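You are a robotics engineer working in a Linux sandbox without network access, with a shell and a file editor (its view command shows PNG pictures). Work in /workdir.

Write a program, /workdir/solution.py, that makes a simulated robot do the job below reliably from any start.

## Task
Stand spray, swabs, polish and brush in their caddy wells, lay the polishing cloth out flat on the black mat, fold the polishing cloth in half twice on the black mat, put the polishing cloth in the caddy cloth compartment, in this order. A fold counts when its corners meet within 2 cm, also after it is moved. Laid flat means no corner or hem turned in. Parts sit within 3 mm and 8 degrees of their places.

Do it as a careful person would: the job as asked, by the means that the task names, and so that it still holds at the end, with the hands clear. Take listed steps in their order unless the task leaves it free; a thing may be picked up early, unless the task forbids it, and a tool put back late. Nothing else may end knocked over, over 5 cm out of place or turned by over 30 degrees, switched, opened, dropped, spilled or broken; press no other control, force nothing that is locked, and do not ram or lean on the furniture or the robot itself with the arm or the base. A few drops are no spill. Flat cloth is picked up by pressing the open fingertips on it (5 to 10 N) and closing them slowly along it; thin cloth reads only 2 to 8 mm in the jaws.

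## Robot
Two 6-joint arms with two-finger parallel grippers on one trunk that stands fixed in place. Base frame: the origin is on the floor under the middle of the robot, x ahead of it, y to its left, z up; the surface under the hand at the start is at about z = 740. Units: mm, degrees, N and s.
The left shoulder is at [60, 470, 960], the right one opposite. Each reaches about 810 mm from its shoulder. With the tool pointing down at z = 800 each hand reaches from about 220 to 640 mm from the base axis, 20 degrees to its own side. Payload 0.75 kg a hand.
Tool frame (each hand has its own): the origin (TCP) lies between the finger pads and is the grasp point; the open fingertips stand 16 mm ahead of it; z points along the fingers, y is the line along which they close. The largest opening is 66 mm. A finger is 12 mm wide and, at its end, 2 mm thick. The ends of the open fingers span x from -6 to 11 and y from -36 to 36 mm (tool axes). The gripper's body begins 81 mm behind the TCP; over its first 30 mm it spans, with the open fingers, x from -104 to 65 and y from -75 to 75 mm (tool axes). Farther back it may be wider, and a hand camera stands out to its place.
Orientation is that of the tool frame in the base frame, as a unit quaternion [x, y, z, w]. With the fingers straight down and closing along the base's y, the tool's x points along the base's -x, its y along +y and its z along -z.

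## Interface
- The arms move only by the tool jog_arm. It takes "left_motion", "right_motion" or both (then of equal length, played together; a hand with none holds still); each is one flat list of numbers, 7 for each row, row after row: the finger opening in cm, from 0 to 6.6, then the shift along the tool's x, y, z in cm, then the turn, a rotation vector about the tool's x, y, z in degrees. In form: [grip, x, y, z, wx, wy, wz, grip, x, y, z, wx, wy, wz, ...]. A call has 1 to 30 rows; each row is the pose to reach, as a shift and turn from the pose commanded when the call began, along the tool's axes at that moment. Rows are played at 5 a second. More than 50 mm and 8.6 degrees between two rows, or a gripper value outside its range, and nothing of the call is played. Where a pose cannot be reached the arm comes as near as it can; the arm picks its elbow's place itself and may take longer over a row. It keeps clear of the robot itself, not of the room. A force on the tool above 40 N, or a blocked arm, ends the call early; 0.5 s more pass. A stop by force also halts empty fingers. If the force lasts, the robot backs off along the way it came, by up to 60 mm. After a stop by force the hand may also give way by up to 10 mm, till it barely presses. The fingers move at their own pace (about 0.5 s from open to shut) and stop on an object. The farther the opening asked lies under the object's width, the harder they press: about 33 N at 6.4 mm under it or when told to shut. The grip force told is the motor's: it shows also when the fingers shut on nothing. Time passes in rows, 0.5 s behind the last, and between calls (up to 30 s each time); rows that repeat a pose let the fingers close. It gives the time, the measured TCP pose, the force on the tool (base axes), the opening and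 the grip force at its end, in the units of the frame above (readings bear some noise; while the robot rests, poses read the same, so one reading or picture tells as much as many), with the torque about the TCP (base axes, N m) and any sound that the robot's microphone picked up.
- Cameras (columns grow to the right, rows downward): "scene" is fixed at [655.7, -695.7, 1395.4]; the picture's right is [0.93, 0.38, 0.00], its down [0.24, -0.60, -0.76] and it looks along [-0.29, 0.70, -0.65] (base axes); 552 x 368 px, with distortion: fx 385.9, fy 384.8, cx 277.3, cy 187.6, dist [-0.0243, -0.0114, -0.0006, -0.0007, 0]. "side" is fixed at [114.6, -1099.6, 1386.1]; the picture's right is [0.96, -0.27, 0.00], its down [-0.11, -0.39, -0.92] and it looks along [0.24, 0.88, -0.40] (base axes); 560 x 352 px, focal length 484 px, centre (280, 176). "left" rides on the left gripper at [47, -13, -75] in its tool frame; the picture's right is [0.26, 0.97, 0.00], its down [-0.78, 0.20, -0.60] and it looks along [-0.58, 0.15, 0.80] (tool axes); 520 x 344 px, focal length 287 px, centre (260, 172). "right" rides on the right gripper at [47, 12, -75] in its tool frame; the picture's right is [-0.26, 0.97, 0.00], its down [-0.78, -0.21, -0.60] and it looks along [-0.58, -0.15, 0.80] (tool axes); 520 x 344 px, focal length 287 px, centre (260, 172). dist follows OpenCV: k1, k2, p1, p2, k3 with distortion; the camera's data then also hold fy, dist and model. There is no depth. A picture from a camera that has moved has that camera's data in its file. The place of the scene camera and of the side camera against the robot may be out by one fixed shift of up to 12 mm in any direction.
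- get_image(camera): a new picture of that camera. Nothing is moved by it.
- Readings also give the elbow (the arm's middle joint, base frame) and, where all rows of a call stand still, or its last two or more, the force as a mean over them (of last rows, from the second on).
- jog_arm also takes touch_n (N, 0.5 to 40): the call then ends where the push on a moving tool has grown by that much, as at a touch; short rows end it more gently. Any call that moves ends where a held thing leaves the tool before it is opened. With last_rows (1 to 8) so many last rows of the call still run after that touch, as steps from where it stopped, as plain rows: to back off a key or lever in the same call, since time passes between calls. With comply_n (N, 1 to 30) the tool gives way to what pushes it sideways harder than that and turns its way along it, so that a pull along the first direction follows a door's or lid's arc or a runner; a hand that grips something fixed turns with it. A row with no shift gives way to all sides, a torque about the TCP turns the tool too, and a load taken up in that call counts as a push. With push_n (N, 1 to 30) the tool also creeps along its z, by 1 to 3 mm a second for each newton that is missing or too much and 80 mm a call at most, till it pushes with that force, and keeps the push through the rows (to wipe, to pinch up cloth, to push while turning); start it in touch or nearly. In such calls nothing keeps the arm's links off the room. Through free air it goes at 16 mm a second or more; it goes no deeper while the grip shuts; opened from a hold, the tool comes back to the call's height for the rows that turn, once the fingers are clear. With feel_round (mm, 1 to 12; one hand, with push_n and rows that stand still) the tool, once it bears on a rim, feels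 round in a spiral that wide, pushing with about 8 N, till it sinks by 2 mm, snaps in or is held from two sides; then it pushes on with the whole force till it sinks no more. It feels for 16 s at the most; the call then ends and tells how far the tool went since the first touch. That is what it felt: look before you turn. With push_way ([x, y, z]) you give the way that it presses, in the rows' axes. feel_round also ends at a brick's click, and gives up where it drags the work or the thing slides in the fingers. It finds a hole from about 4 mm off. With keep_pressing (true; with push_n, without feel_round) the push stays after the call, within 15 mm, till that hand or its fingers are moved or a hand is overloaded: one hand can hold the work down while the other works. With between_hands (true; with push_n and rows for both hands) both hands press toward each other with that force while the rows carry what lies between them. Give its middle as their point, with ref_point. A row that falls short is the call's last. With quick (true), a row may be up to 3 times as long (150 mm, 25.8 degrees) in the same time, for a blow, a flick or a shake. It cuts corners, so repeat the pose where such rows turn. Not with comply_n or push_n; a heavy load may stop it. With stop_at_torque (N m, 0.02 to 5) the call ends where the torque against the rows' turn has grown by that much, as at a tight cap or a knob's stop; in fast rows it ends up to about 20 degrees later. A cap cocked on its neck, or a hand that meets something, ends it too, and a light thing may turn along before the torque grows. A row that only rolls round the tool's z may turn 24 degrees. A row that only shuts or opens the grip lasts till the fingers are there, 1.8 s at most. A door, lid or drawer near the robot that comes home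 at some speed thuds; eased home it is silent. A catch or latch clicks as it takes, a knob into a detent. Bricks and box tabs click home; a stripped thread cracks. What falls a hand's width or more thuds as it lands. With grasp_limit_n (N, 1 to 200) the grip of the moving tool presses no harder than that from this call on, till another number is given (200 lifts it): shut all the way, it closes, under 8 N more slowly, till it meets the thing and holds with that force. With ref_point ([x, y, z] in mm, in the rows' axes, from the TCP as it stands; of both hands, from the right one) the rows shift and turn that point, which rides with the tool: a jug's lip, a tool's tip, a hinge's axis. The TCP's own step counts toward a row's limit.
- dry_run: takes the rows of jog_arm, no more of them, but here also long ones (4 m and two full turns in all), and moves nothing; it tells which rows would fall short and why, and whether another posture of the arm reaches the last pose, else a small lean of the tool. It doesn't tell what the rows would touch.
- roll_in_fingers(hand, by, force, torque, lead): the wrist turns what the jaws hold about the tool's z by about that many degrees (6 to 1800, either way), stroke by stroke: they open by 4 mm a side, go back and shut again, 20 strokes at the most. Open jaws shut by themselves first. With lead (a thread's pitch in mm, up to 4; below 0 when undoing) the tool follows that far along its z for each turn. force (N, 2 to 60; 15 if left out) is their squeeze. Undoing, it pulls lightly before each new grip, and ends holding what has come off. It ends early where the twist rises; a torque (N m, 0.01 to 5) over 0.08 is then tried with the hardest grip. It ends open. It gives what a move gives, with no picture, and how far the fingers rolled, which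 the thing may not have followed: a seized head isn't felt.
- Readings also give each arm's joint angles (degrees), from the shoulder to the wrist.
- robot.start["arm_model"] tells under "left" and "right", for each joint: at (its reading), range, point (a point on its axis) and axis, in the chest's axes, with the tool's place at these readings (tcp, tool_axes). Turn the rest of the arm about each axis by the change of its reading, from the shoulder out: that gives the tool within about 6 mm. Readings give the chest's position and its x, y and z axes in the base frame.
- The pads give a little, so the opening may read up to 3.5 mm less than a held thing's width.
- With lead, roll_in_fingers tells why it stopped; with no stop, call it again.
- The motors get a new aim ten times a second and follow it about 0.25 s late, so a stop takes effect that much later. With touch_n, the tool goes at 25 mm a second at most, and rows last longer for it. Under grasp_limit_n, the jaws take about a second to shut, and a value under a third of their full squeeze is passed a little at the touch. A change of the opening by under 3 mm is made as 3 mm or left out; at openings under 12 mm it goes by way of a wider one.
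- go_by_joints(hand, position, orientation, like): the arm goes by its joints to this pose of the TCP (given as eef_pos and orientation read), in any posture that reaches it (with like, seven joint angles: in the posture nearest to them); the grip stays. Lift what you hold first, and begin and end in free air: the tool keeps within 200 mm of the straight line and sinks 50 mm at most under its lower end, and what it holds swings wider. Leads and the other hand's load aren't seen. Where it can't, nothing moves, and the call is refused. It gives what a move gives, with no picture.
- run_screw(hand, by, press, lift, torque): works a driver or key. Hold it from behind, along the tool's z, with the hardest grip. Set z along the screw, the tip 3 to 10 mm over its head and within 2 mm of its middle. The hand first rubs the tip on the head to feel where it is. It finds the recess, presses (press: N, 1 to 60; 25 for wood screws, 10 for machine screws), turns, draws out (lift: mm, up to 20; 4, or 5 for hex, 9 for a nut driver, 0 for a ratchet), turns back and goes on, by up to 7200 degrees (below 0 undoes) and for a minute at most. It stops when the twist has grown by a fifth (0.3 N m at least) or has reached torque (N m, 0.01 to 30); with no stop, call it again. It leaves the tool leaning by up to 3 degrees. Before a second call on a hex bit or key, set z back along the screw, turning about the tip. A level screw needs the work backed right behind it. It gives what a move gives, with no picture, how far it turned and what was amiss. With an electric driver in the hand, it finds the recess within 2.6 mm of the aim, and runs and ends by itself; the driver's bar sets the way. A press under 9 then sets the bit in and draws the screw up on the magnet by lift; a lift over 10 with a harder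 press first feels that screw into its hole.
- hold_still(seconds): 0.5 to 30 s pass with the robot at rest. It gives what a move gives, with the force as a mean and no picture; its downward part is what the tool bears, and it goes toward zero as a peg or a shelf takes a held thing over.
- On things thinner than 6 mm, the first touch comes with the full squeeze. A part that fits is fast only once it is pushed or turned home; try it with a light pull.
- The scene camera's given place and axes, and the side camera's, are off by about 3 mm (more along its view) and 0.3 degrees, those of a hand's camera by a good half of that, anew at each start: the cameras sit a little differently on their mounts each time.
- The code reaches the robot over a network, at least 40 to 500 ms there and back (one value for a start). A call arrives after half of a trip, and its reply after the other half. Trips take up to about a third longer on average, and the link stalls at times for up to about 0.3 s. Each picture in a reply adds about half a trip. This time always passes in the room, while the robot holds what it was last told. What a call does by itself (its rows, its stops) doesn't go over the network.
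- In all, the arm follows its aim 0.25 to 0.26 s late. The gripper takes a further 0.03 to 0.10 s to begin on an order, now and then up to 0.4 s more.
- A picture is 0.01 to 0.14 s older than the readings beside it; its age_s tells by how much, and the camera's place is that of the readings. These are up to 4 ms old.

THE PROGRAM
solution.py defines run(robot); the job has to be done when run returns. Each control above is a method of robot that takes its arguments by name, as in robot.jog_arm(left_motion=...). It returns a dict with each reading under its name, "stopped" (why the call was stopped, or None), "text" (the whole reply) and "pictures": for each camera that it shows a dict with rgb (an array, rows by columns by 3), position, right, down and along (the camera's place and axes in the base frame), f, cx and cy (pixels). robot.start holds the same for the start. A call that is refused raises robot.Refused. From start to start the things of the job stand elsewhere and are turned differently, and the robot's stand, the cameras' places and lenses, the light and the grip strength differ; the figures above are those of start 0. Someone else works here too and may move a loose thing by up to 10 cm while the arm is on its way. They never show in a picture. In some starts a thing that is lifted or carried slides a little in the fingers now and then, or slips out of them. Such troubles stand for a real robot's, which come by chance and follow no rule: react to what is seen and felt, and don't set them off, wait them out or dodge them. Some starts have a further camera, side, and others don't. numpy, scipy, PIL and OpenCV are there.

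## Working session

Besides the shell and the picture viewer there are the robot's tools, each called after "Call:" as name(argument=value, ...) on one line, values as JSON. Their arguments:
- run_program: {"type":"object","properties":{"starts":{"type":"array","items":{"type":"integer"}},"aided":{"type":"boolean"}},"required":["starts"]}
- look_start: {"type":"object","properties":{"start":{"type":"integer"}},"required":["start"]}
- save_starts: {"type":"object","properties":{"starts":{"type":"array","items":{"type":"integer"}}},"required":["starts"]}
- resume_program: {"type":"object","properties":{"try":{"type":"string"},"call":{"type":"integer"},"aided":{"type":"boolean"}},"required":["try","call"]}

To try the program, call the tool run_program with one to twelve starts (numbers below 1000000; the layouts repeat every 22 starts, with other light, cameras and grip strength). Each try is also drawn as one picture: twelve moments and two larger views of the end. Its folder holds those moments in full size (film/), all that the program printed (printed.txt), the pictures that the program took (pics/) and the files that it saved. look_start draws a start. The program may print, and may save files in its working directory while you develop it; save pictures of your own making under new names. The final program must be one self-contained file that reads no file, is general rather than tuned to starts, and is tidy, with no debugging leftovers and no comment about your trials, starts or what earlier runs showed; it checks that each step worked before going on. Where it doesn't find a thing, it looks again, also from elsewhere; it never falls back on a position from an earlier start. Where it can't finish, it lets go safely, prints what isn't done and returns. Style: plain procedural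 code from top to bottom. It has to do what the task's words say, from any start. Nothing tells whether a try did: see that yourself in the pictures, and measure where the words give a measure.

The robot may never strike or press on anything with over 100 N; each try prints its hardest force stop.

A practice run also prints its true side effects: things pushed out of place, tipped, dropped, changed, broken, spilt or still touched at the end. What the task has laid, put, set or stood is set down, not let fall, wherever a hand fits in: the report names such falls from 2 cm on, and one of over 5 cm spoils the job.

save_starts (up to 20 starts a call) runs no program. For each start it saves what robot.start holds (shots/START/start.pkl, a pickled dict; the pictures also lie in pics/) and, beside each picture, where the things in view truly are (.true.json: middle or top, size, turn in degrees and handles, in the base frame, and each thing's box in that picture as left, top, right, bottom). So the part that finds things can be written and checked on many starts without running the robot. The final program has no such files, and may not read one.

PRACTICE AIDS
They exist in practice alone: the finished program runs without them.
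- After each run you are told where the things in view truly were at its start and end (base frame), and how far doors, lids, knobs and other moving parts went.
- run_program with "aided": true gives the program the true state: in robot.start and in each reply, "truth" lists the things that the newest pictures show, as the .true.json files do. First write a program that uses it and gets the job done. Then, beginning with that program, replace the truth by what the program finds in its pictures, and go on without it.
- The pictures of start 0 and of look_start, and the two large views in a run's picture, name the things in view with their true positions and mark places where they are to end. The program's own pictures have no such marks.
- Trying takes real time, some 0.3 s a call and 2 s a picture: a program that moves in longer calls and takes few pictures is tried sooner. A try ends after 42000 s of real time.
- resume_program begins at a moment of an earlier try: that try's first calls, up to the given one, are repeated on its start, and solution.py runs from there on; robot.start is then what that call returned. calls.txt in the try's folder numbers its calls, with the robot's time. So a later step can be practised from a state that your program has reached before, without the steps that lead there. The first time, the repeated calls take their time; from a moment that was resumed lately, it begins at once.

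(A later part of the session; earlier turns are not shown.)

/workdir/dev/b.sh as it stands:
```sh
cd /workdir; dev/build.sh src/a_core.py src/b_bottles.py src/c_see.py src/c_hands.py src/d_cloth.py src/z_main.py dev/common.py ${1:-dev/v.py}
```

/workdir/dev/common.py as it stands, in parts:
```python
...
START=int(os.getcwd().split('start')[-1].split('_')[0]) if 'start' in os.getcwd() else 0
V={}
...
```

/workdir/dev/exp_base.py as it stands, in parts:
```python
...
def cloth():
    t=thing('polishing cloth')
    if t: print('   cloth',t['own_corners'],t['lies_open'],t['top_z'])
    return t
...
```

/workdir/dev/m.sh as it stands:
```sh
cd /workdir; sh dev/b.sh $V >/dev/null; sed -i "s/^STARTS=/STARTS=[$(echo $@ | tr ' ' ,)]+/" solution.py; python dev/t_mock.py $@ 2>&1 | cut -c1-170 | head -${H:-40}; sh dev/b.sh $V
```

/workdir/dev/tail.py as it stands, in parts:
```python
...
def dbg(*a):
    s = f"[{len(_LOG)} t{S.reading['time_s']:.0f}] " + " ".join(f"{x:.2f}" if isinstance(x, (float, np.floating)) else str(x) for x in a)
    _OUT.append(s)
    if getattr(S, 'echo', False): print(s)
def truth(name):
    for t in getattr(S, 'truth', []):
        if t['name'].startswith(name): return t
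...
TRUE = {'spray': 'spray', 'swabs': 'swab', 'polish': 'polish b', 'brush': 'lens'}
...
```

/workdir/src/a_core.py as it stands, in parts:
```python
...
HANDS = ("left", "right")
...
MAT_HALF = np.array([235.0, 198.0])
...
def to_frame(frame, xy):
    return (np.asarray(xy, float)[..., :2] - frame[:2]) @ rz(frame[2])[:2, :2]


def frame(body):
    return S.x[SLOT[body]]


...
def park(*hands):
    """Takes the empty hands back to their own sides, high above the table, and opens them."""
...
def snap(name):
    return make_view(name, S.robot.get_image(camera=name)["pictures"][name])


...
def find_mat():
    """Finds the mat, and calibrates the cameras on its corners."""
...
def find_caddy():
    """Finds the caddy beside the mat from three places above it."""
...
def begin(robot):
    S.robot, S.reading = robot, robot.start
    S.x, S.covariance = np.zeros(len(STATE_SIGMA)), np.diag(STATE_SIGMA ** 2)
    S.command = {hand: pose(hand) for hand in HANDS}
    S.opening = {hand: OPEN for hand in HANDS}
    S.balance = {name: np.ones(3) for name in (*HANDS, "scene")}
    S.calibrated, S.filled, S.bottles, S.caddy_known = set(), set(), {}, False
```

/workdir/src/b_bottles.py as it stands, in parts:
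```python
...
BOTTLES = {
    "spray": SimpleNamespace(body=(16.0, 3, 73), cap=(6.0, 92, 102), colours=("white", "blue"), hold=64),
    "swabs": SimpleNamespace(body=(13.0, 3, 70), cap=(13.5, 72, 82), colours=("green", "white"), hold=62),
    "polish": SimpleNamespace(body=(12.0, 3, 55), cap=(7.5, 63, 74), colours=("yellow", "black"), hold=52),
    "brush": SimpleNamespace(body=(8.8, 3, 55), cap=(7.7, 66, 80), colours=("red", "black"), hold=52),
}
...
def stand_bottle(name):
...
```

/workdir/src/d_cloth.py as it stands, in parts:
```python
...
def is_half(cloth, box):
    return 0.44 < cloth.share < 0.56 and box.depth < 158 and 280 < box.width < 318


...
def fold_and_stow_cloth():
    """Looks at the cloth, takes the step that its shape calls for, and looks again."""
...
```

```bash
cd /workdir; cat > dev/v.py <<'EOF'
STARTS=[88+k for k in (0,1,2,3,5,7,9,11,13,15,17,21)]
def variant(k):
    V.update(steps=12,redo=0,redo1=0,by='spine',wide=8,inset=13.0,spine=10.0,square=[8,30][k%2],first=60.0,count=[5,6,4][k%3],open=44.0,h=6,hop=[24,18][k//6])
    dbg('variant',{k:V[k] for k in ('count','hop','square')})
def stop_here(history,cloth,box): return history[-1:] in (['fold2'],) or history.count('miss')>1
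def run(robot):
    begin(robot); variant(STARTS.index(START))
    park(*HANDS); find_mat(); find_caddy(); snap('scene')
    near={n:truth(TRUE[n]) and (np.abs(to_frame(frame('mat'),truth(TRUE[n])['centre']))<MAT_HALF+45).all() for n in BOTTLES}
    for n in BOTTLES:
        if near[n]: stand_bottle(n)
    fold_and_stow_cloth()
EOF
python - <<'EOF'
import re
p='/workdir/src/d_cloth.py'; s=open(p).read()
s=s.replace("return 0.44 < cloth.share < 0.56 and box.depth < 158 and 280 < box.width < 318","return 0.44 < cloth.share < 0.56 and box.depth < 158 and 280 < box.width < 310 and box.dents.max() < 13")
open(p,'w').write(s)
EOF
sh dev/m.sh 11 3; sed -n 420,590p src/a_core.py
```

```text
== 11
   pull
   laid 360 {'left': (array([320.,  30.]), array([-91.,   0.])), 'right': (array([ 341., -248.]), array([101.,   0.]))}
   draw raw_flat 65.79 {'left': (([-30. , 134.1]), ([65.9, -2.4])), 'right': (([ -14. , -134.1]), ([65.5, -4.2]))}
   laid 205 {'left': (array([438.,  75.]), array([-93.,   0.])), 'right': (array([ 422., -211.]), array([87.,  0.]))}
   laid 190 {'left': (array([346., -55.]), array([-32.,  24.])), 'right': (array([ 453., -123.]), array([-32.,   0.]))}
   t 308 calls 208 cpu 5
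== 3
   pull
   laid 360 {'left': (array([306.,  28.]), array([-62.,   0.])), 'right': (array([ 483., -176.]), array([143.,   0.]))}
   draw raw_flat 65.66 {'left': (([-14. , 134.4]), ([65.6,  6.3])), 'right': (([ -14. , -134.4]), ([65.2,  5.1]))}
   laid 205 {'left': (array([443., 123.]), array([-85.,   0.])), 'right': (array([ 467., -163.]), array([95.,  0.]))}
   laid 190 {'left': (array([356., -27.]), array([-24.,  24.])), 'right': (array([471., -79.]), array([-24.,   0.]))}
   t 321 calls 216 cpu 5
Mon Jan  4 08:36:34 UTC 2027

def jacobian(function, x, steps):
    base = function(x)
    return base, np.array([(function(x + step) - base) / step.sum() for step in np.diag(steps)]).T


def robust_fit(residual, x, prior, covariance, noise, outlier, rounds=3):
    """Gauss-Newton fit with a Gaussian prior; returns the estimate and its covariance."""
    information = np.linalg.inv(covariance)
    steps = 0.01 * np.sqrt(np.diag(covariance))
    for _ in range(rounds):
        r, slope = jacobian(residual, x, steps)
        weighted = slope.T / (1 + (r / outlier) ** 2) / noise ** 2
        hessian = weighted @ slope + information
        x = x - np.linalg.solve(hessian, weighted @ r + information @ (x - prior))
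    return x, np.linalg.inv(hessian)


def coarse_turn(view, marks):
    """The turn of a hand camera that best lays the landmarks on the picture's edges."""
    pixels, normals = landmark_pixels(view, marks, S.x, None)
    near = (np.abs(pixels - view.centre) < view.centre + 60).all(1) & (marks[:, 5] < 2)
    points, normals = landmark_points(marks, S.x)[near][::2], normals[near][::2]
    pivot = forward(view.name, view.q)[0]
    steps = np.radians(np.arange(-9, 9.1, 1.0))
    turns = np.stack(np.meshgrid(steps, steps, steps), -1).reshape(-1, 3)
    pixels = project(view, (points - pivot) @ rot(turns) + pivot)
    colour = cv2.GaussianBlur(np.clip(view.warm, 0.1, 0.4) / 0.3, (0, 0), 2)
    grey = cv2.GaussianBlur((view.colourful < 0.3).astype(np.float32), (0, 0), 2)
    inner, outer = pixels - 3 * normals, pixels + 3 * normals
    fit = (sample(colour, outer, 0) - sample(colour, inner, 0)) * sample(grey, inner, 0) - 0.1
    score = (fit * sample(view.free, inner, 0) * sample(view.free, outer, 0)).sum(1) - 10 * norm(turns)
    turn = rot(turns[score.argmax()])
    return pivot + turn @ (view.p - pivot), turn @ view.axes


def calibrate(view):
    """Refines the state and the view's pose from the edges in it; notes which share of them fits."""
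    marks = landmarks(view)
    size = len(S.x)
    prior = np.r_[S.x, np.zeros(6)]
    covariance = np.diag(np.r_[np.zeros(size), np.full(6, JOINT_PLAY ** 2)])
    covariance[:size, :size] = S.covariance
    camera, spans = (view.p, view.axes), (7, 4, 2.5)
    if view.name not in S.calibrated:
        camera, spans = coarse_turn(view, marks) if view.name in HANDS else camera, (12, 7, 4, 2.5)
    x = prior
    for span in spans:
        seen, found, pixels, normals = measure_landmarks(view, marks, x, camera, span)

        def residual(v):
            predicted = project(view, landmark_points(marks[found], v), camera_pose(view, v, v[size:]))
            return ((predicted - pixels[found]) * normals[found]).sum(1)

        if span == 12:
            x, _ = robust_fit(residual, x, prior, covariance, 4.0, 100.0, 2)
        x, fitted = robust_fit(residual, x, prior, covariance, span / 3, span / 5)
        camera = camera_pose(view, x, x[size:])
    good = found.copy()
    good[found] = np.abs(residual(x)) < 1.0
    view.hits = [int((good & (marks[:, 5] == kind)).sum()) for kind in range(3)]
    view.expected = [int((seen & (marks[:, 5] == kind)).sum()) for kind in range(3)]
    view.surprise = (x - prior) @ np.linalg.solve(covariance, x - prior)
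    view.fits = good.sum() >= max(15, 0.3 * seen.sum()) and view.surprise < 60
    if not view.fits and sum(view.expected) > 20: dbg("cal", view.name, view.hits, view.expected, view.surprise, view.fits)
    if view.fits:
        S.x, S.covariance = x[:size], fitted[:size, :size]
        view.p, view.axes = camera
        S.calibrated.add(view.name)
        if not S.caddy_known:
            balance_white(view)
    return view


def balance_white(view):
    """Takes the mat's grey as the camera's neutral colour."""
    pixels = project(view, at(from_frame(frame("mat"), table_grid((0, 0), MAT_HALF - 15, 10)), TABLE))
    pixels = pixels[(sample(view.free, pixels) > 0.99) & (sample(view.colourful, pixels) < 0.35)]
    if len(pixels) > 50:
        grey = np.array([np.median(sample(view.rgb[..., k], pixels)) for k in range(3)])
        S.balance[view.name] = S.balance[view.name] * grey.mean() / grey


def snap(name):
    return make_view(name, S.robot.get_image(camera=name)["pictures"][name])


def look(name):
    return calibrate(snap(name))


def search_body(views, body):
    """Finds the mat or the caddy as a grey rectangle in coloured surroundings; returns pose and score."""
    step = 4.0
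    grid = table_grid((500, 50), (480, 640), step)
    half, z = (MAT_HALF, TABLE) if body == "mat" else (CADDY_HALF, CADDY_TOP - 10)
    total = sum(sample(view.free * np.clip((view.colourful - 0.3) / 0.1, -1, 1), project(view, at(grid, z)))
                for view in views)
    colour = np.clip(total, -1, 1).astype(np.float32)
    offsets = table_grid((0, 0), [step * int(norm(half) / step + 8)] * 2, step)
    best = (-np.inf, None)
    for yaw in np.radians(np.arange(-30, 31, 2)):
        beyond = (np.abs(to_frame(np.array([0, 0, yaw]), offsets)) - half).max(-1)
        kernel = 1.0 * ((beyond > 0) & (beyond < 16)) - 1.0 * ((beyond < 0) & (beyond > -16)) - 0.05 * (beyond < 0)
        score = cv2.filter2D(colour, -1, (kernel / np.abs(kernel).sum()).astype(np.float32),
                             borderType=cv2.BORDER_CONSTANT)
        i, j = np.unravel_index(score.argmax(), score.shape)
        if score[i, j] > best[0]:
            best = (score[i, j], np.r_[grid[i, j], yaw])
    return best[1], best[0]


def loosen(body, place, yaw):
    """Widens the uncertainty of a body that may have moved."""
    S.covariance[SLOT[body], SLOT[body]] += np.diag(np.array([place, place, yaw]) ** 2)


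def snap_at(hand, target, distance, yaw=None, row=0.0):
    """Takes a hand's camera to where it sees the target, or a place nearer to its shoulder."""
    inward = at(unit(SHOULDER[hand][:2] - target[:2]), 0)
    for shift in (0, 40, -40, 80, -80, 120, 160, 200, 260):
        goal = view_pose(hand, target + shift * inward, distance, yaw, row)
        if goal:
            travel(hand, *goal, clear=TABLE + 170)
            break
    return snap(hand)


def find_mat():
    """Finds the mat, and calibrates the cameras on its corners."""
    views = [snap("scene")]
    for attempt in range(2):
        S.x[SLOT["mat"]] = search_body(views, "mat")[0]
        if calibrate(views[0]).fits:
            break
        views = [snap("scene")] + [snap_at(hand, at((450, SHOULDER[hand][1] / 5), TABLE), 420) for hand in HANDS]
        park(*HANDS)
    for hand in HANDS:
        side = np.sign(SHOULDER[hand][1])
        for xy, distance, turn in (((-170, 150), 330, 0.0), ((130, 150), 400, 0.5), ((-170, 150), 260, -0.7)):
            target = at(from_frame(frame("mat"), np.multiply(xy, [1, side])), TABLE)
            calibrate(snap_at(hand, target, distance, heading(target - SHOULDER[hand]) + side * turn))
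        park(hand)
        if hand not in S.calibrated:
            raise Unfinished("the black mat was not found")


def find_caddy():
    """Finds the caddy beside the mat from three places above it."""
    S.caddy_known = False
    for distance in (380, 440):
        views = [snap_at("left", at(from_frame(frame("mat"), xy), TABLE), distance, row=row)
                 for xy, row in (((-60, 260), 0.1), ((60, 350), 0.25), ((-40, 430), 0.1))]
        S.x[SLOT["caddy"]], score = search_body(views, "caddy")
        S.covariance[SLOT["caddy"]] = S.covariance[:, SLOT["caddy"]] = 0
        loosen("caddy", 8, 0.04)
        S.caddy_known = True
        dbg("caddy", frame("caddy"), score, truth("disc") and truth("disc")["centre"])
        if sum(calibrate(view).hits[1] for view in views) > 50:
            return
        S.caddy_known = False
    raise Unfinished("the caddy was not found")


def begin(robot):
    S.robot, S.reading = robot, robot.start
    S.x, S.covariance = np.zeros(len(STATE_SIGMA)), np.diag(STATE_SIGMA ** 2)
    S.command = {hand: pose(hand) for hand in HANDS}
    S.opening = {hand: OPEN for hand in HANDS}
    S.balance = {name: np.ones(3) for name in (*HANDS, "scene")}
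    S.calibrated, S.filled, S.bottles, S.caddy_known = set(), set(), {}, False
```

Call:
run_program(starts=[88,89,90,91,93,95,97,99,101,103,105,109], aided=true)

```text
start 88: the program ran to its end; ended at 673 s after 435 calls; force stops 0; side effects: none; picture: runs/038_start88/film.png
truly, at the start (base frame, mm): spray bottle middle [293.0, 143.0, 791.0], turned 93.0 degrees; swab tube middle [340.0, 249.0, 781.0], turned -36.0 degrees; polish bottle middle [308.0, 427.0, 777.0], turned 44.0 degrees; lens brush middle [363.0, 410.0, 780.0], turned -122.0 degrees; polishing cloth middle [544.0, -66.0, 756.0], its own corners [[564.0, 45.0, 741.0], [556.0, -48.0, 741.0], [621.0, -171.0, 745.0], [433.0, -35.0, 741.0]], 31% lying open; black mat top [479.0, -76.0, 740.0], turned -93.0 degrees; caddy cloth compartment top [495.0, 229.0, 744.0], turned -93.0 degrees; disc care caddy middle [497.0, 269.0, 753.0], turned -93.0 degrees
truly, at the end (base frame, mm): spray bottle middle [575.0, 364.0, 795.0], turned 144.0 degrees; swab tube middle [340.0, 249.0, 781.0], turned -36.0 degrees; polish bottle middle [308.0, 427.0, 777.0], turned 44.0 degrees; lens brush middle [363.0, 410.0, 780.0], turned -122.0 degrees; polishing cloth middle [381.0, -32.0, 744.0], its own corners [[307.0, -98.0, 741.0], [301.0, -91.0, 756.0], [299.0, -83.0, 746.0], [301.0, -88.0, 748.0]], 26% lying open; black mat top [479.0, -76.0, 740.0], turned -93.0 degrees; caddy cloth compartment top [495.0, 229.0, 744.0], turned -93.0 degrees; disc care caddy middle [497.0, 269.0, 753.0], turned -93.0 degrees

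start 89: the program ran to its end; ended at 602 s after 438 calls; force stops 0; side effects: none; picture: runs/038_start89/film.png
truly, at the start (base frame, mm): spray bottle middle [348.0, 228.0, 791.0], turned -139.0 degrees; swab tube middle [366.0, 93.0, 781.0], turned 29.0 degrees; polish bottle middle [323.0, 313.0, 777.0], turned 102.0 degrees; lens brush middle [309.0, 403.0, 780.0], turned -59.0 degrees; polishing cloth middle [595.0, -124.0, 753.0], its own corners [[610.0, -9.0, 741.0], [605.0, -108.0, 741.0], [636.0, -265.0, 741.0], [472.0, -119.0, 741.0]], 35% lying open; black mat top [494.0, -73.0, 740.0], turned -94.0 degrees; caddy cloth compartment top [515.0, 232.0, 744.0], turned -94.0 degrees; disc care caddy middle [517.0, 272.0, 753.0], turned -94.0 degrees
truly, at the end (base frame, mm): spray bottle middle [348.0, 228.0, 791.0], turned -139.0 degrees; swab tube middle [548.0, 369.0, 785.0], turned 77.0 degrees; polish bottle middle [323.0, 313.0, 777.0], turned 102.0 degrees; lens brush middle [309.0, 403.0, 780.0], turned -59.0 degrees; polishing cloth middle [387.0, -37.0, 743.0], its own corners [[321.0, -109.0, 742.0], [318.0, -108.0, 749.0], [313.0, -107.0, 745.0], [315.0, -105.0, 743.0]], 26% lying open; black mat top [494.0, -73.0, 740.0], turned -94.0 degrees; caddy cloth compartment top [515.0, 232.0, 744.0], turned -94.0 degrees; disc care caddy middle [517.0, 272.0, 753.0], turned -94.0 degrees

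start 90: the program ran to its end; ended at 635 s after 374 calls; force stops 0; side effects: none; picture: runs/038_start90/film.png
truly, at the start (base frame, mm): spray bottle middle [320.0, 141.0, 791.0], turned 13.0 degrees; swab tube middle [345.0, 429.0, 781.0], turned -164.0 degrees; polish bottle middle [362.0, 231.0, 777.0], turned -114.0 degrees; lens brush middle [348.0, 370.0, 780.0], turned -121.0 degrees; polishing cloth middle [557.0, -151.0, 754.0], its own corners [[552.0, -34.0, 741.0], [571.0, -123.0, 742.0], [655.0, -274.0, 741.0], [438.0, -162.0, 741.0]], 34% lying open; black mat top [496.0, -123.0, 740.0], turned -96.0 degrees; caddy cloth compartment top [527.0, 181.0, 744.0], turned -96.0 degrees; disc care caddy middle [531.0, 220.0, 753.0], turned -96.0 degrees
truly, at the end (base frame, mm): spray bottle middle [320.0, 141.0, 791.0], turned 13.0 degrees; swab tube middle [345.0, 429.0, 781.0], turned -164.0 degrees; polish bottle middle [362.0, 231.0, 777.0], turned -114.0 degrees; lens brush middle [348.0, 370.0, 780.0], turned -121.0 degrees; polishing cloth middle [388.0, -39.0, 744.0], its own corners [[328.0, -112.0, 741.0], [324.0, -115.0, 748.0], [310.0, -108.0, 744.0], [312.0, -103.0, 741.0]], 27% lying open; black mat top [496.0, -123.0, 740.0], turned -96.0 degrees; caddy cloth compartment top [527.0, 181.0, 744.0], turned -96.0 degrees; disc care caddy middle [531.0, 220.0, 753.0], turned -96.0 degrees

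start 91: the program ran to its end; ended at 707 s after 425 calls; force stops 0; side effects: care cloth on the floor; picture: runs/038_start91/film.png
truly, at the start (base frame, mm): spray bottle middle [476.0, 131.0, 791.0], turned -110.0 degrees; swab tube middle [308.0, 480.0, 781.0], turned 131.0 degrees; polish bottle middle [293.0, 324.0, 777.0], turned -52.0 degrees; lens brush middle [290.0, 372.0, 780.0], turned -68.0 degrees; polishing cloth middle [533.0, -57.0, 752.0], its own corners [[483.0, 46.0, 741.0], [538.0, -20.0, 741.0], [672.0, -137.0, 741.0], [425.0, -104.0, 743.0]], 38% lying open; black mat top [498.0, -31.0, 740.0], turned -85.0 degrees; caddy cloth compartment top [474.0, 273.0, 744.0], turned -85.0 degrees; disc care caddy middle [471.0, 312.0, 753.0], turned -85.0 degrees
truly, at the end (base frame, mm): spray bottle middle [537.0, 417.0, 795.0], turned -67.0 degrees; swab tube middle [308.0, 480.0, 781.0], turned 131.0 degrees; polish bottle middle [293.0, 324.0, 777.0], turned -52.0 degrees; lens brush middle [290.0, 372.0, 780.0], turned -68.0 degrees; polishing cloth middle [261.0, -257.0, 6.0], its own corners [[138.0, -199.0, 2.0], [195.0, -378.0, 1.0], [382.0, -380.0, 1.0], [404.0, -126.0, 6.0]], 67% lying open; black mat top [498.0, -31.0, 740.0], turned -85.0 degrees; caddy cloth compartment top [474.0, 273.0, 744.0], turned -85.0 degrees; disc care caddy middle [471.0, 312.0, 753.0], turned -85.0 degrees
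 not found")
<run_path>.Unfinished: the cloth was not found

start 93: the program ran to its end; ended at 1171 s after 727 calls; force stops 0; side effects: none; picture: runs/038_start93/film.png
truly, at the start (base frame, mm): spray bottle middle [334.0, 16.0, 791.0], turned 15.0 degrees; swab tube middle [288.0, 275.0, 781.0], turned -70.0 degrees; polish bottle middle [366.0, 105.0, 777.0], turned 125.0 degrees; lens brush middle [316.0, 476.0, 780.0], turned -75.0 degrees; polishing cloth middle [453.0, -148.0, 754.0], its own corners [[407.0, -35.0, 741.0], [458.0, -112.0, 741.0], [595.0, -231.0, 741.0], [347.0, -209.0, 741.0]], 36% lying open; black mat top [413.0, -41.0, 740.0], turned -92.0 degrees; caddy cloth compartment top [422.0, 264.0, 744.0], turned -92.0 degrees; disc care caddy middle [424.0, 304.0, 753.0], turned -92.0 degrees
truly, at the end (base frame, mm): spray bottle middle [500.0, 401.0, 795.0], turned 76.0 degrees; swab tube middle [288.0, 275.0, 781.0], turned -70.0 degrees; polish bottle middle [403.0, 404.0, 781.0], turned 171.0 degrees; lens brush middle [316.0, 476.0, 780.0], turned -75.0 degrees; polishing cloth middle [397.0, -32.0, 744.0], its own corners [[533.0, 123.0, 746.0], [507.0, -143.0, 744.0], [260.0, -177.0, 741.0], [269.0, 103.0, 742.0]], 86% lying open; black mat top [413.0, -41.0, 740.0], turned -92.0 degrees; caddy cloth compartment top [422.0, 264.0, 744.0], turned -92.0 degrees; disc care caddy middle [424.0, 304.0, 753.0], turned -92.0 degrees
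)
<run_path>.Unfinished: the cloth is not folded and stowed

start 95: the program ran to its end; ended at 610 s after 462 calls; force stops 0; side effects: none; picture: runs/038_start95/film.png
truly, at the start (base frame, mm): spray bottle middle [363.0, 90.0, 791.0], turned 99.0 degrees; swab tube middle [296.0, 154.0, 781.0], turned -126.0 degrees; polish bottle middle [328.0, 336.0, 777.0], turned 17.0 degrees; lens brush middle [328.0, 419.0, 780.0], turned -91.0 degrees; polishing cloth middle [528.0, -193.0, 753.0], its own corners [[525.0, -74.0, 741.0], [539.0, -170.0, 741.0], [633.0, -315.0, 741.0], [415.0, -202.0, 741.0]], 34% lying open; black mat top [487.0, -75.0, 740.0], turned -92.0 degrees; caddy cloth compartment top [498.0, 230.0, 744.0], turned -92.0 degrees; disc care caddy middle [500.0, 270.0, 753.0], turned -92.0 degrees
truly, at the end (base frame, mm): spray bottle middle [577.0, 366.0, 795.0], turned 147.0 degrees; swab tube middle [529.0, 368.0, 785.0], turned -76.0 degrees; polish bottle middle [328.0, 336.0, 777.0], turned 17.0 degrees; lens brush middle [328.0, 419.0, 780.0], turned -91.0 degrees; polishing cloth middle [379.0, -38.0, 744.0], its own corners [[314.0, -105.0, 742.0], [305.0, -104.0, 748.0], [293.0, -97.0, 744.0], [296.0, -94.0, 741.0]], 26% lying open; black mat top [487.0, -75.0, 740.0], turned -92.0 degrees; caddy cloth compartment top [499.0, 230.0, 744.0], turned -92.0 degrees; disc care caddy middle [500.0, 270.0, 753.0], turned -92.0 degrees

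start 97: the program ran to its end; ended at 620 s after 445 calls; force stops 0; side effects: none; picture: runs/038_start97/film.png
truly, at the start (base frame, mm): spray bottle middle [327.0, 120.0, 791.0], turned 142.0 degrees; swab tube middle [288.0, 261.0, 781.0], turned 54.0 degrees; polish bottle middle [360.0, 430.0, 777.0], turned 46.0 degrees; lens brush middle [336.0, 306.0, 780.0], turned -128.0 degrees; polishing cloth middle [576.0, -143.0, 752.0], its own corners [[578.0, -27.0, 741.0], [567.0, -126.0, 741.0], [633.0, -312.0, 741.0], [455.0, -129.0, 741.0]], 40% lying open; black mat top [474.0, -100.0, 740.0], turned -93.0 degrees; caddy cloth compartment top [488.0, 205.0, 744.0], turned -93.0 degrees; disc care caddy middle [490.0, 245.0, 753.0], turned -93.0 degrees
truly, at the end (base frame, mm): spray bottle middle [568.0, 340.0, 795.0], turned -170.0 degrees; swab tube middle [288.0, 261.0, 781.0], turned 54.0 degrees; polish bottle middle [360.0, 430.0, 777.0], turned 46.0 degrees; lens brush middle [336.0, 306.0, 780.0], turned -128.0 degrees; polishing cloth middle [369.0, -24.0, 744.0], its own corners [[302.0, -97.0, 743.0], [297.0, -86.0, 755.0], [283.0, -78.0, 747.0], [285.0, -83.0, 741.0]], 27% lying open; black mat top [474.0, -100.0, 740.0], turned -93.0 degrees; caddy cloth compartment top [488.0, 205.0, 744.0], turned -93.0 degrees; disc care caddy middle [490.0, 245.0, 753.0], turned -93.0 degrees

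start 99: the program ran to its end; ended at 547 s after 391 calls; force stops 0; side effects: none; picture: runs/038_start99/film.png
truly, at the start (base frame, mm): spray bottle middle [332.0, 174.0, 791.0], turned 32.0 degrees; swab tube middle [333.0, 430.0, 781.0], turned -113.0 degrees; polish bottle middle [333.0, 301.0, 777.0], turned -166.0 degrees; lens brush middle [298.0, 376.0, 780.0], turned -84.0 degrees; polishing cloth middle [520.0, -192.0, 753.0], its own corners [[526.0, -79.0, 741.0], [533.0, -176.0, 741.0], [573.0, -352.0, 741.0], [392.0, -190.0, 741.0]], 37% lying open; black mat top [471.0, -85.0, 740.0], turned -93.0 degrees; caddy cloth compartment top [489.0, 220.0, 744.0], turned -93.0 degrees; disc care caddy middle [492.0, 260.0, 753.0], turned -93.0 degrees
truly, at the end (base frame, mm): spray bottle middle [332.0, 174.0, 791.0], turned 32.0 degrees; swab tube middle [333.0, 430.0, 781.0], turned -113.0 degrees; polish bottle middle [333.0, 301.0, 777.0], turned -166.0 degrees; lens brush middle [298.0, 376.0, 780.0], turned -84.0 degrees; polishing cloth middle [372.0, -27.0, 744.0], its own corners [[302.0, -92.0, 741.0], [310.0, -108.0, 746.0], [308.0, -107.0, 741.0], [287.0, -82.0, 741.0]], 28% lying open; black mat top [471.0, -85.0, 740.0], turned -93.0 degrees; caddy cloth compartment top [489.0, 220.0, 744.0], turned -93.0 degrees; disc care caddy middle [492.0, 260.0, 753.0], turned -93.0 degrees

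start 101: the program ran to its end; ended at 931 s after 671 calls; force stops 0; side effects: none; picture: runs/038_start101/film.png
truly, at the start (base frame, mm): spray bottle middle [346.0, 42.0, 791.0], turned -160.0 degrees; swab tube middle [274.0, 399.0, 781.0], turned 40.0 degrees; polish bottle middle [273.0, 318.0, 777.0], turned -141.0 degrees; lens brush middle [314.0, 243.0, 780.0], turned -124.0 degrees; polishing cloth middle [583.0, -101.0, 754.0], its own corners [[564.0, 12.0, 741.0], [594.0, -72.0, 741.0], [689.0, -222.0, 741.0], [468.0, -111.0, 741.0]], 36% lying open; black mat top [480.0, -78.0, 740.0], turned -90.0 degrees; caddy cloth compartment top [482.0, 227.0, 744.0], turned -90.0 degrees; disc care caddy middle [482.0, 267.0, 753.0], turned -90.0 degrees
truly, at the end (base frame, mm): spray bottle middle [557.0, 366.0, 795.0], turned -104.0 degrees; swab tube middle [274.0, 399.0, 781.0], turned 40.0 degrees; polish bottle middle [273.0, 318.0, 777.0], turned -141.0 degrees; lens brush middle [314.0, 243.0, 780.0], turned -124.0 degrees; polishing cloth middle [392.0, -73.0, 743.0], its own corners [[233.0, 47.0, 741.0], [306.0, -221.0, 769.0], [547.0, -191.0, 741.0], [483.0, 93.0, 744.0]], 88% lying open; black mat top [480.0, -78.0, 740.0], turned -90.0 degrees; caddy cloth compartment top [482.0, 227.0, 744.0], turned -90.0 degrees; disc care caddy middle [482.0, 266.0, 753.0], turned -90.0 degrees
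)
<run_path>.Unfinished: the cloth is not folded and stowed

start 103: the program ran to its end; ended at 605 s after 420 calls; force stops 0; side effects: none; picture: runs/038_start103/film.png
truly, at the start (base frame, mm): spray bottle middle [325.0, 218.0, 791.0], turned 66.0 degrees; swab tube middle [335.0, 2.0, 781.0], turned 157.0 degrees; polish bottle middle [280.0, 367.0, 777.0], turned -107.0 degrees; lens brush middle [316.0, 268.0, 780.0], turned -74.0 degrees; polishing cloth middle [505.0, -55.0, 755.0], its own corners [[452.0, 45.0, 741.0], [514.0, -38.0, 741.0], [636.0, -148.0, 741.0], [403.0, -117.0, 741.0]], 33% lying open; black mat top [483.0, -83.0, 740.0], turned -90.0 degrees; caddy cloth compartment top [485.0, 222.0, 744.0], turned -90.0 degrees; disc care caddy middle [485.0, 262.0, 753.0], turned -90.0 degrees
truly, at the end (base frame, mm): spray bottle middle [325.0, 218.0, 791.0], turned 66.0 degrees; swab tube middle [510.0, 361.0, 785.0], turned -144.0 degrees; polish bottle middle [280.0, 367.0, 777.0], turned -107.0 degrees; lens brush middle [316.0, 268.0, 780.0], turned -74.0 degrees; polishing cloth middle [374.0, -33.0, 744.0], its own corners [[303.0, -98.0, 742.0], [301.0, -100.0, 749.0], [283.0, -86.0, 746.0], [289.0, -84.0, 741.0]], 27% lying open; black mat top [483.0, -83.0, 740.0], turned -90.0 degrees; caddy cloth compartment top [485.0, 222.0, 744.0], turned -90.0 degrees; disc care caddy middle [485.0, 262.0, 753.0], turned -90.0 degrees

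start 105: the program ran to its end; ended at 701 s after 435 calls; force stops 0; side effects: none; picture: runs/038_start105/film.png
truly, at the start (base frame, mm): spray bottle middle [334.0, 394.0, 791.0], turned -92.0 degrees; swab tube middle [291.0, 144.0, 781.0], turned 20.0 degrees; polish bottle middle [377.0, 21.0, 777.0], turned -98.0 degrees; lens brush middle [301.0, 232.0, 780.0], turned -96.0 degrees; polishing cloth middle [498.0, -131.0, 754.0], its own corners [[500.0, -20.0, 741.0], [517.0, -117.0, 741.0], [577.0, -278.0, 741.0], [370.0, -123.0, 741.0]], 38% lying open; black mat top [475.0, -112.0, 740.0], turned -93.0 degrees; caddy cloth compartment top [493.0, 193.0, 744.0], turned -93.0 degrees; disc care caddy middle [496.0, 233.0, 753.0], turned -93.0 degrees
truly, at the end (base frame, mm): spray bottle middle [334.0, 394.0, 791.0], turned -92.0 degrees; swab tube middle [291.0, 144.0, 781.0], turned 20.0 degrees; polish bottle middle [478.0, 333.0, 781.0], turned -47.0 degrees; lens brush middle [301.0, 232.0, 780.0], turned -96.0 degrees; polishing cloth middle [360.0, -31.0, 744.0], its own corners [[293.0, -102.0, 742.0], [286.0, -98.0, 749.0], [281.0, -94.0, 744.0], [286.0, -95.0, 741.0]], 26% lying open; black mat top [475.0, -112.0, 740.0], turned -93.0 degrees; caddy cloth compartment top [493.0, 193.0, 744.0], turned -93.0 degrees; disc care caddy middle [496.0, 233.0, 753.0], turned -93.0 degrees

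start 109: the program ran to its end; ended at 1210 s after 662 calls; force stops 0; side effects: none; picture: runs/038_start109/film.png
truly, at the start (base frame, mm): spray bottle middle [374.0, 444.0, 791.0], turned -152.0 degrees; swab tube middle [468.0, -14.0, 781.0], turned -19.0 degrees; polish bottle middle [309.0, 259.0, 777.0], turned -126.0 degrees; lens brush middle [369.0, 301.0, 780.0], turned -106.0 degrees; polishing cloth middle [503.0, -136.0, 754.0], its own corners [[493.0, -38.0, 741.0], [475.0, -125.0, 741.0], [555.0, -286.0, 741.0], [419.0, -130.0, 741.0]], 32% lying open; black mat top [486.0, -85.0, 740.0], turned -94.0 degrees; caddy cloth compartment top [508.0, 220.0, 744.0], turned -94.0 degrees; disc care caddy middle [511.0, 259.0, 753.0], turned -94.0 degrees
truly, at the end (base frame, mm): spray bottle middle [374.0, 444.0, 791.0], turned -152.0 degrees; swab tube middle [542.0, 358.0, 785.0], turned 27.0 degrees; polish bottle middle [309.0, 259.0, 777.0], turned -126.0 degrees; lens brush middle [369.0, 301.0, 780.0], turned -106.0 degrees; polishing cloth middle [515.0, -38.0, 745.0], its own corners [[396.0, 96.0, 741.0], [429.0, -196.0, 742.0], [529.0, -167.0, 743.0], [548.0, 107.0, 743.0]], 61% lying open; black mat top [486.0, -85.0, 740.0], turned -94.0 degrees; caddy cloth compartment top [507.0, 222.0, 744.0], turned -94.0 degrees; disc care caddy middle [510.0, 261.0, 753.0], turned -94.0 degrees
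)
<run_path>.Unfinished: the cloth is not folded and stowed
```

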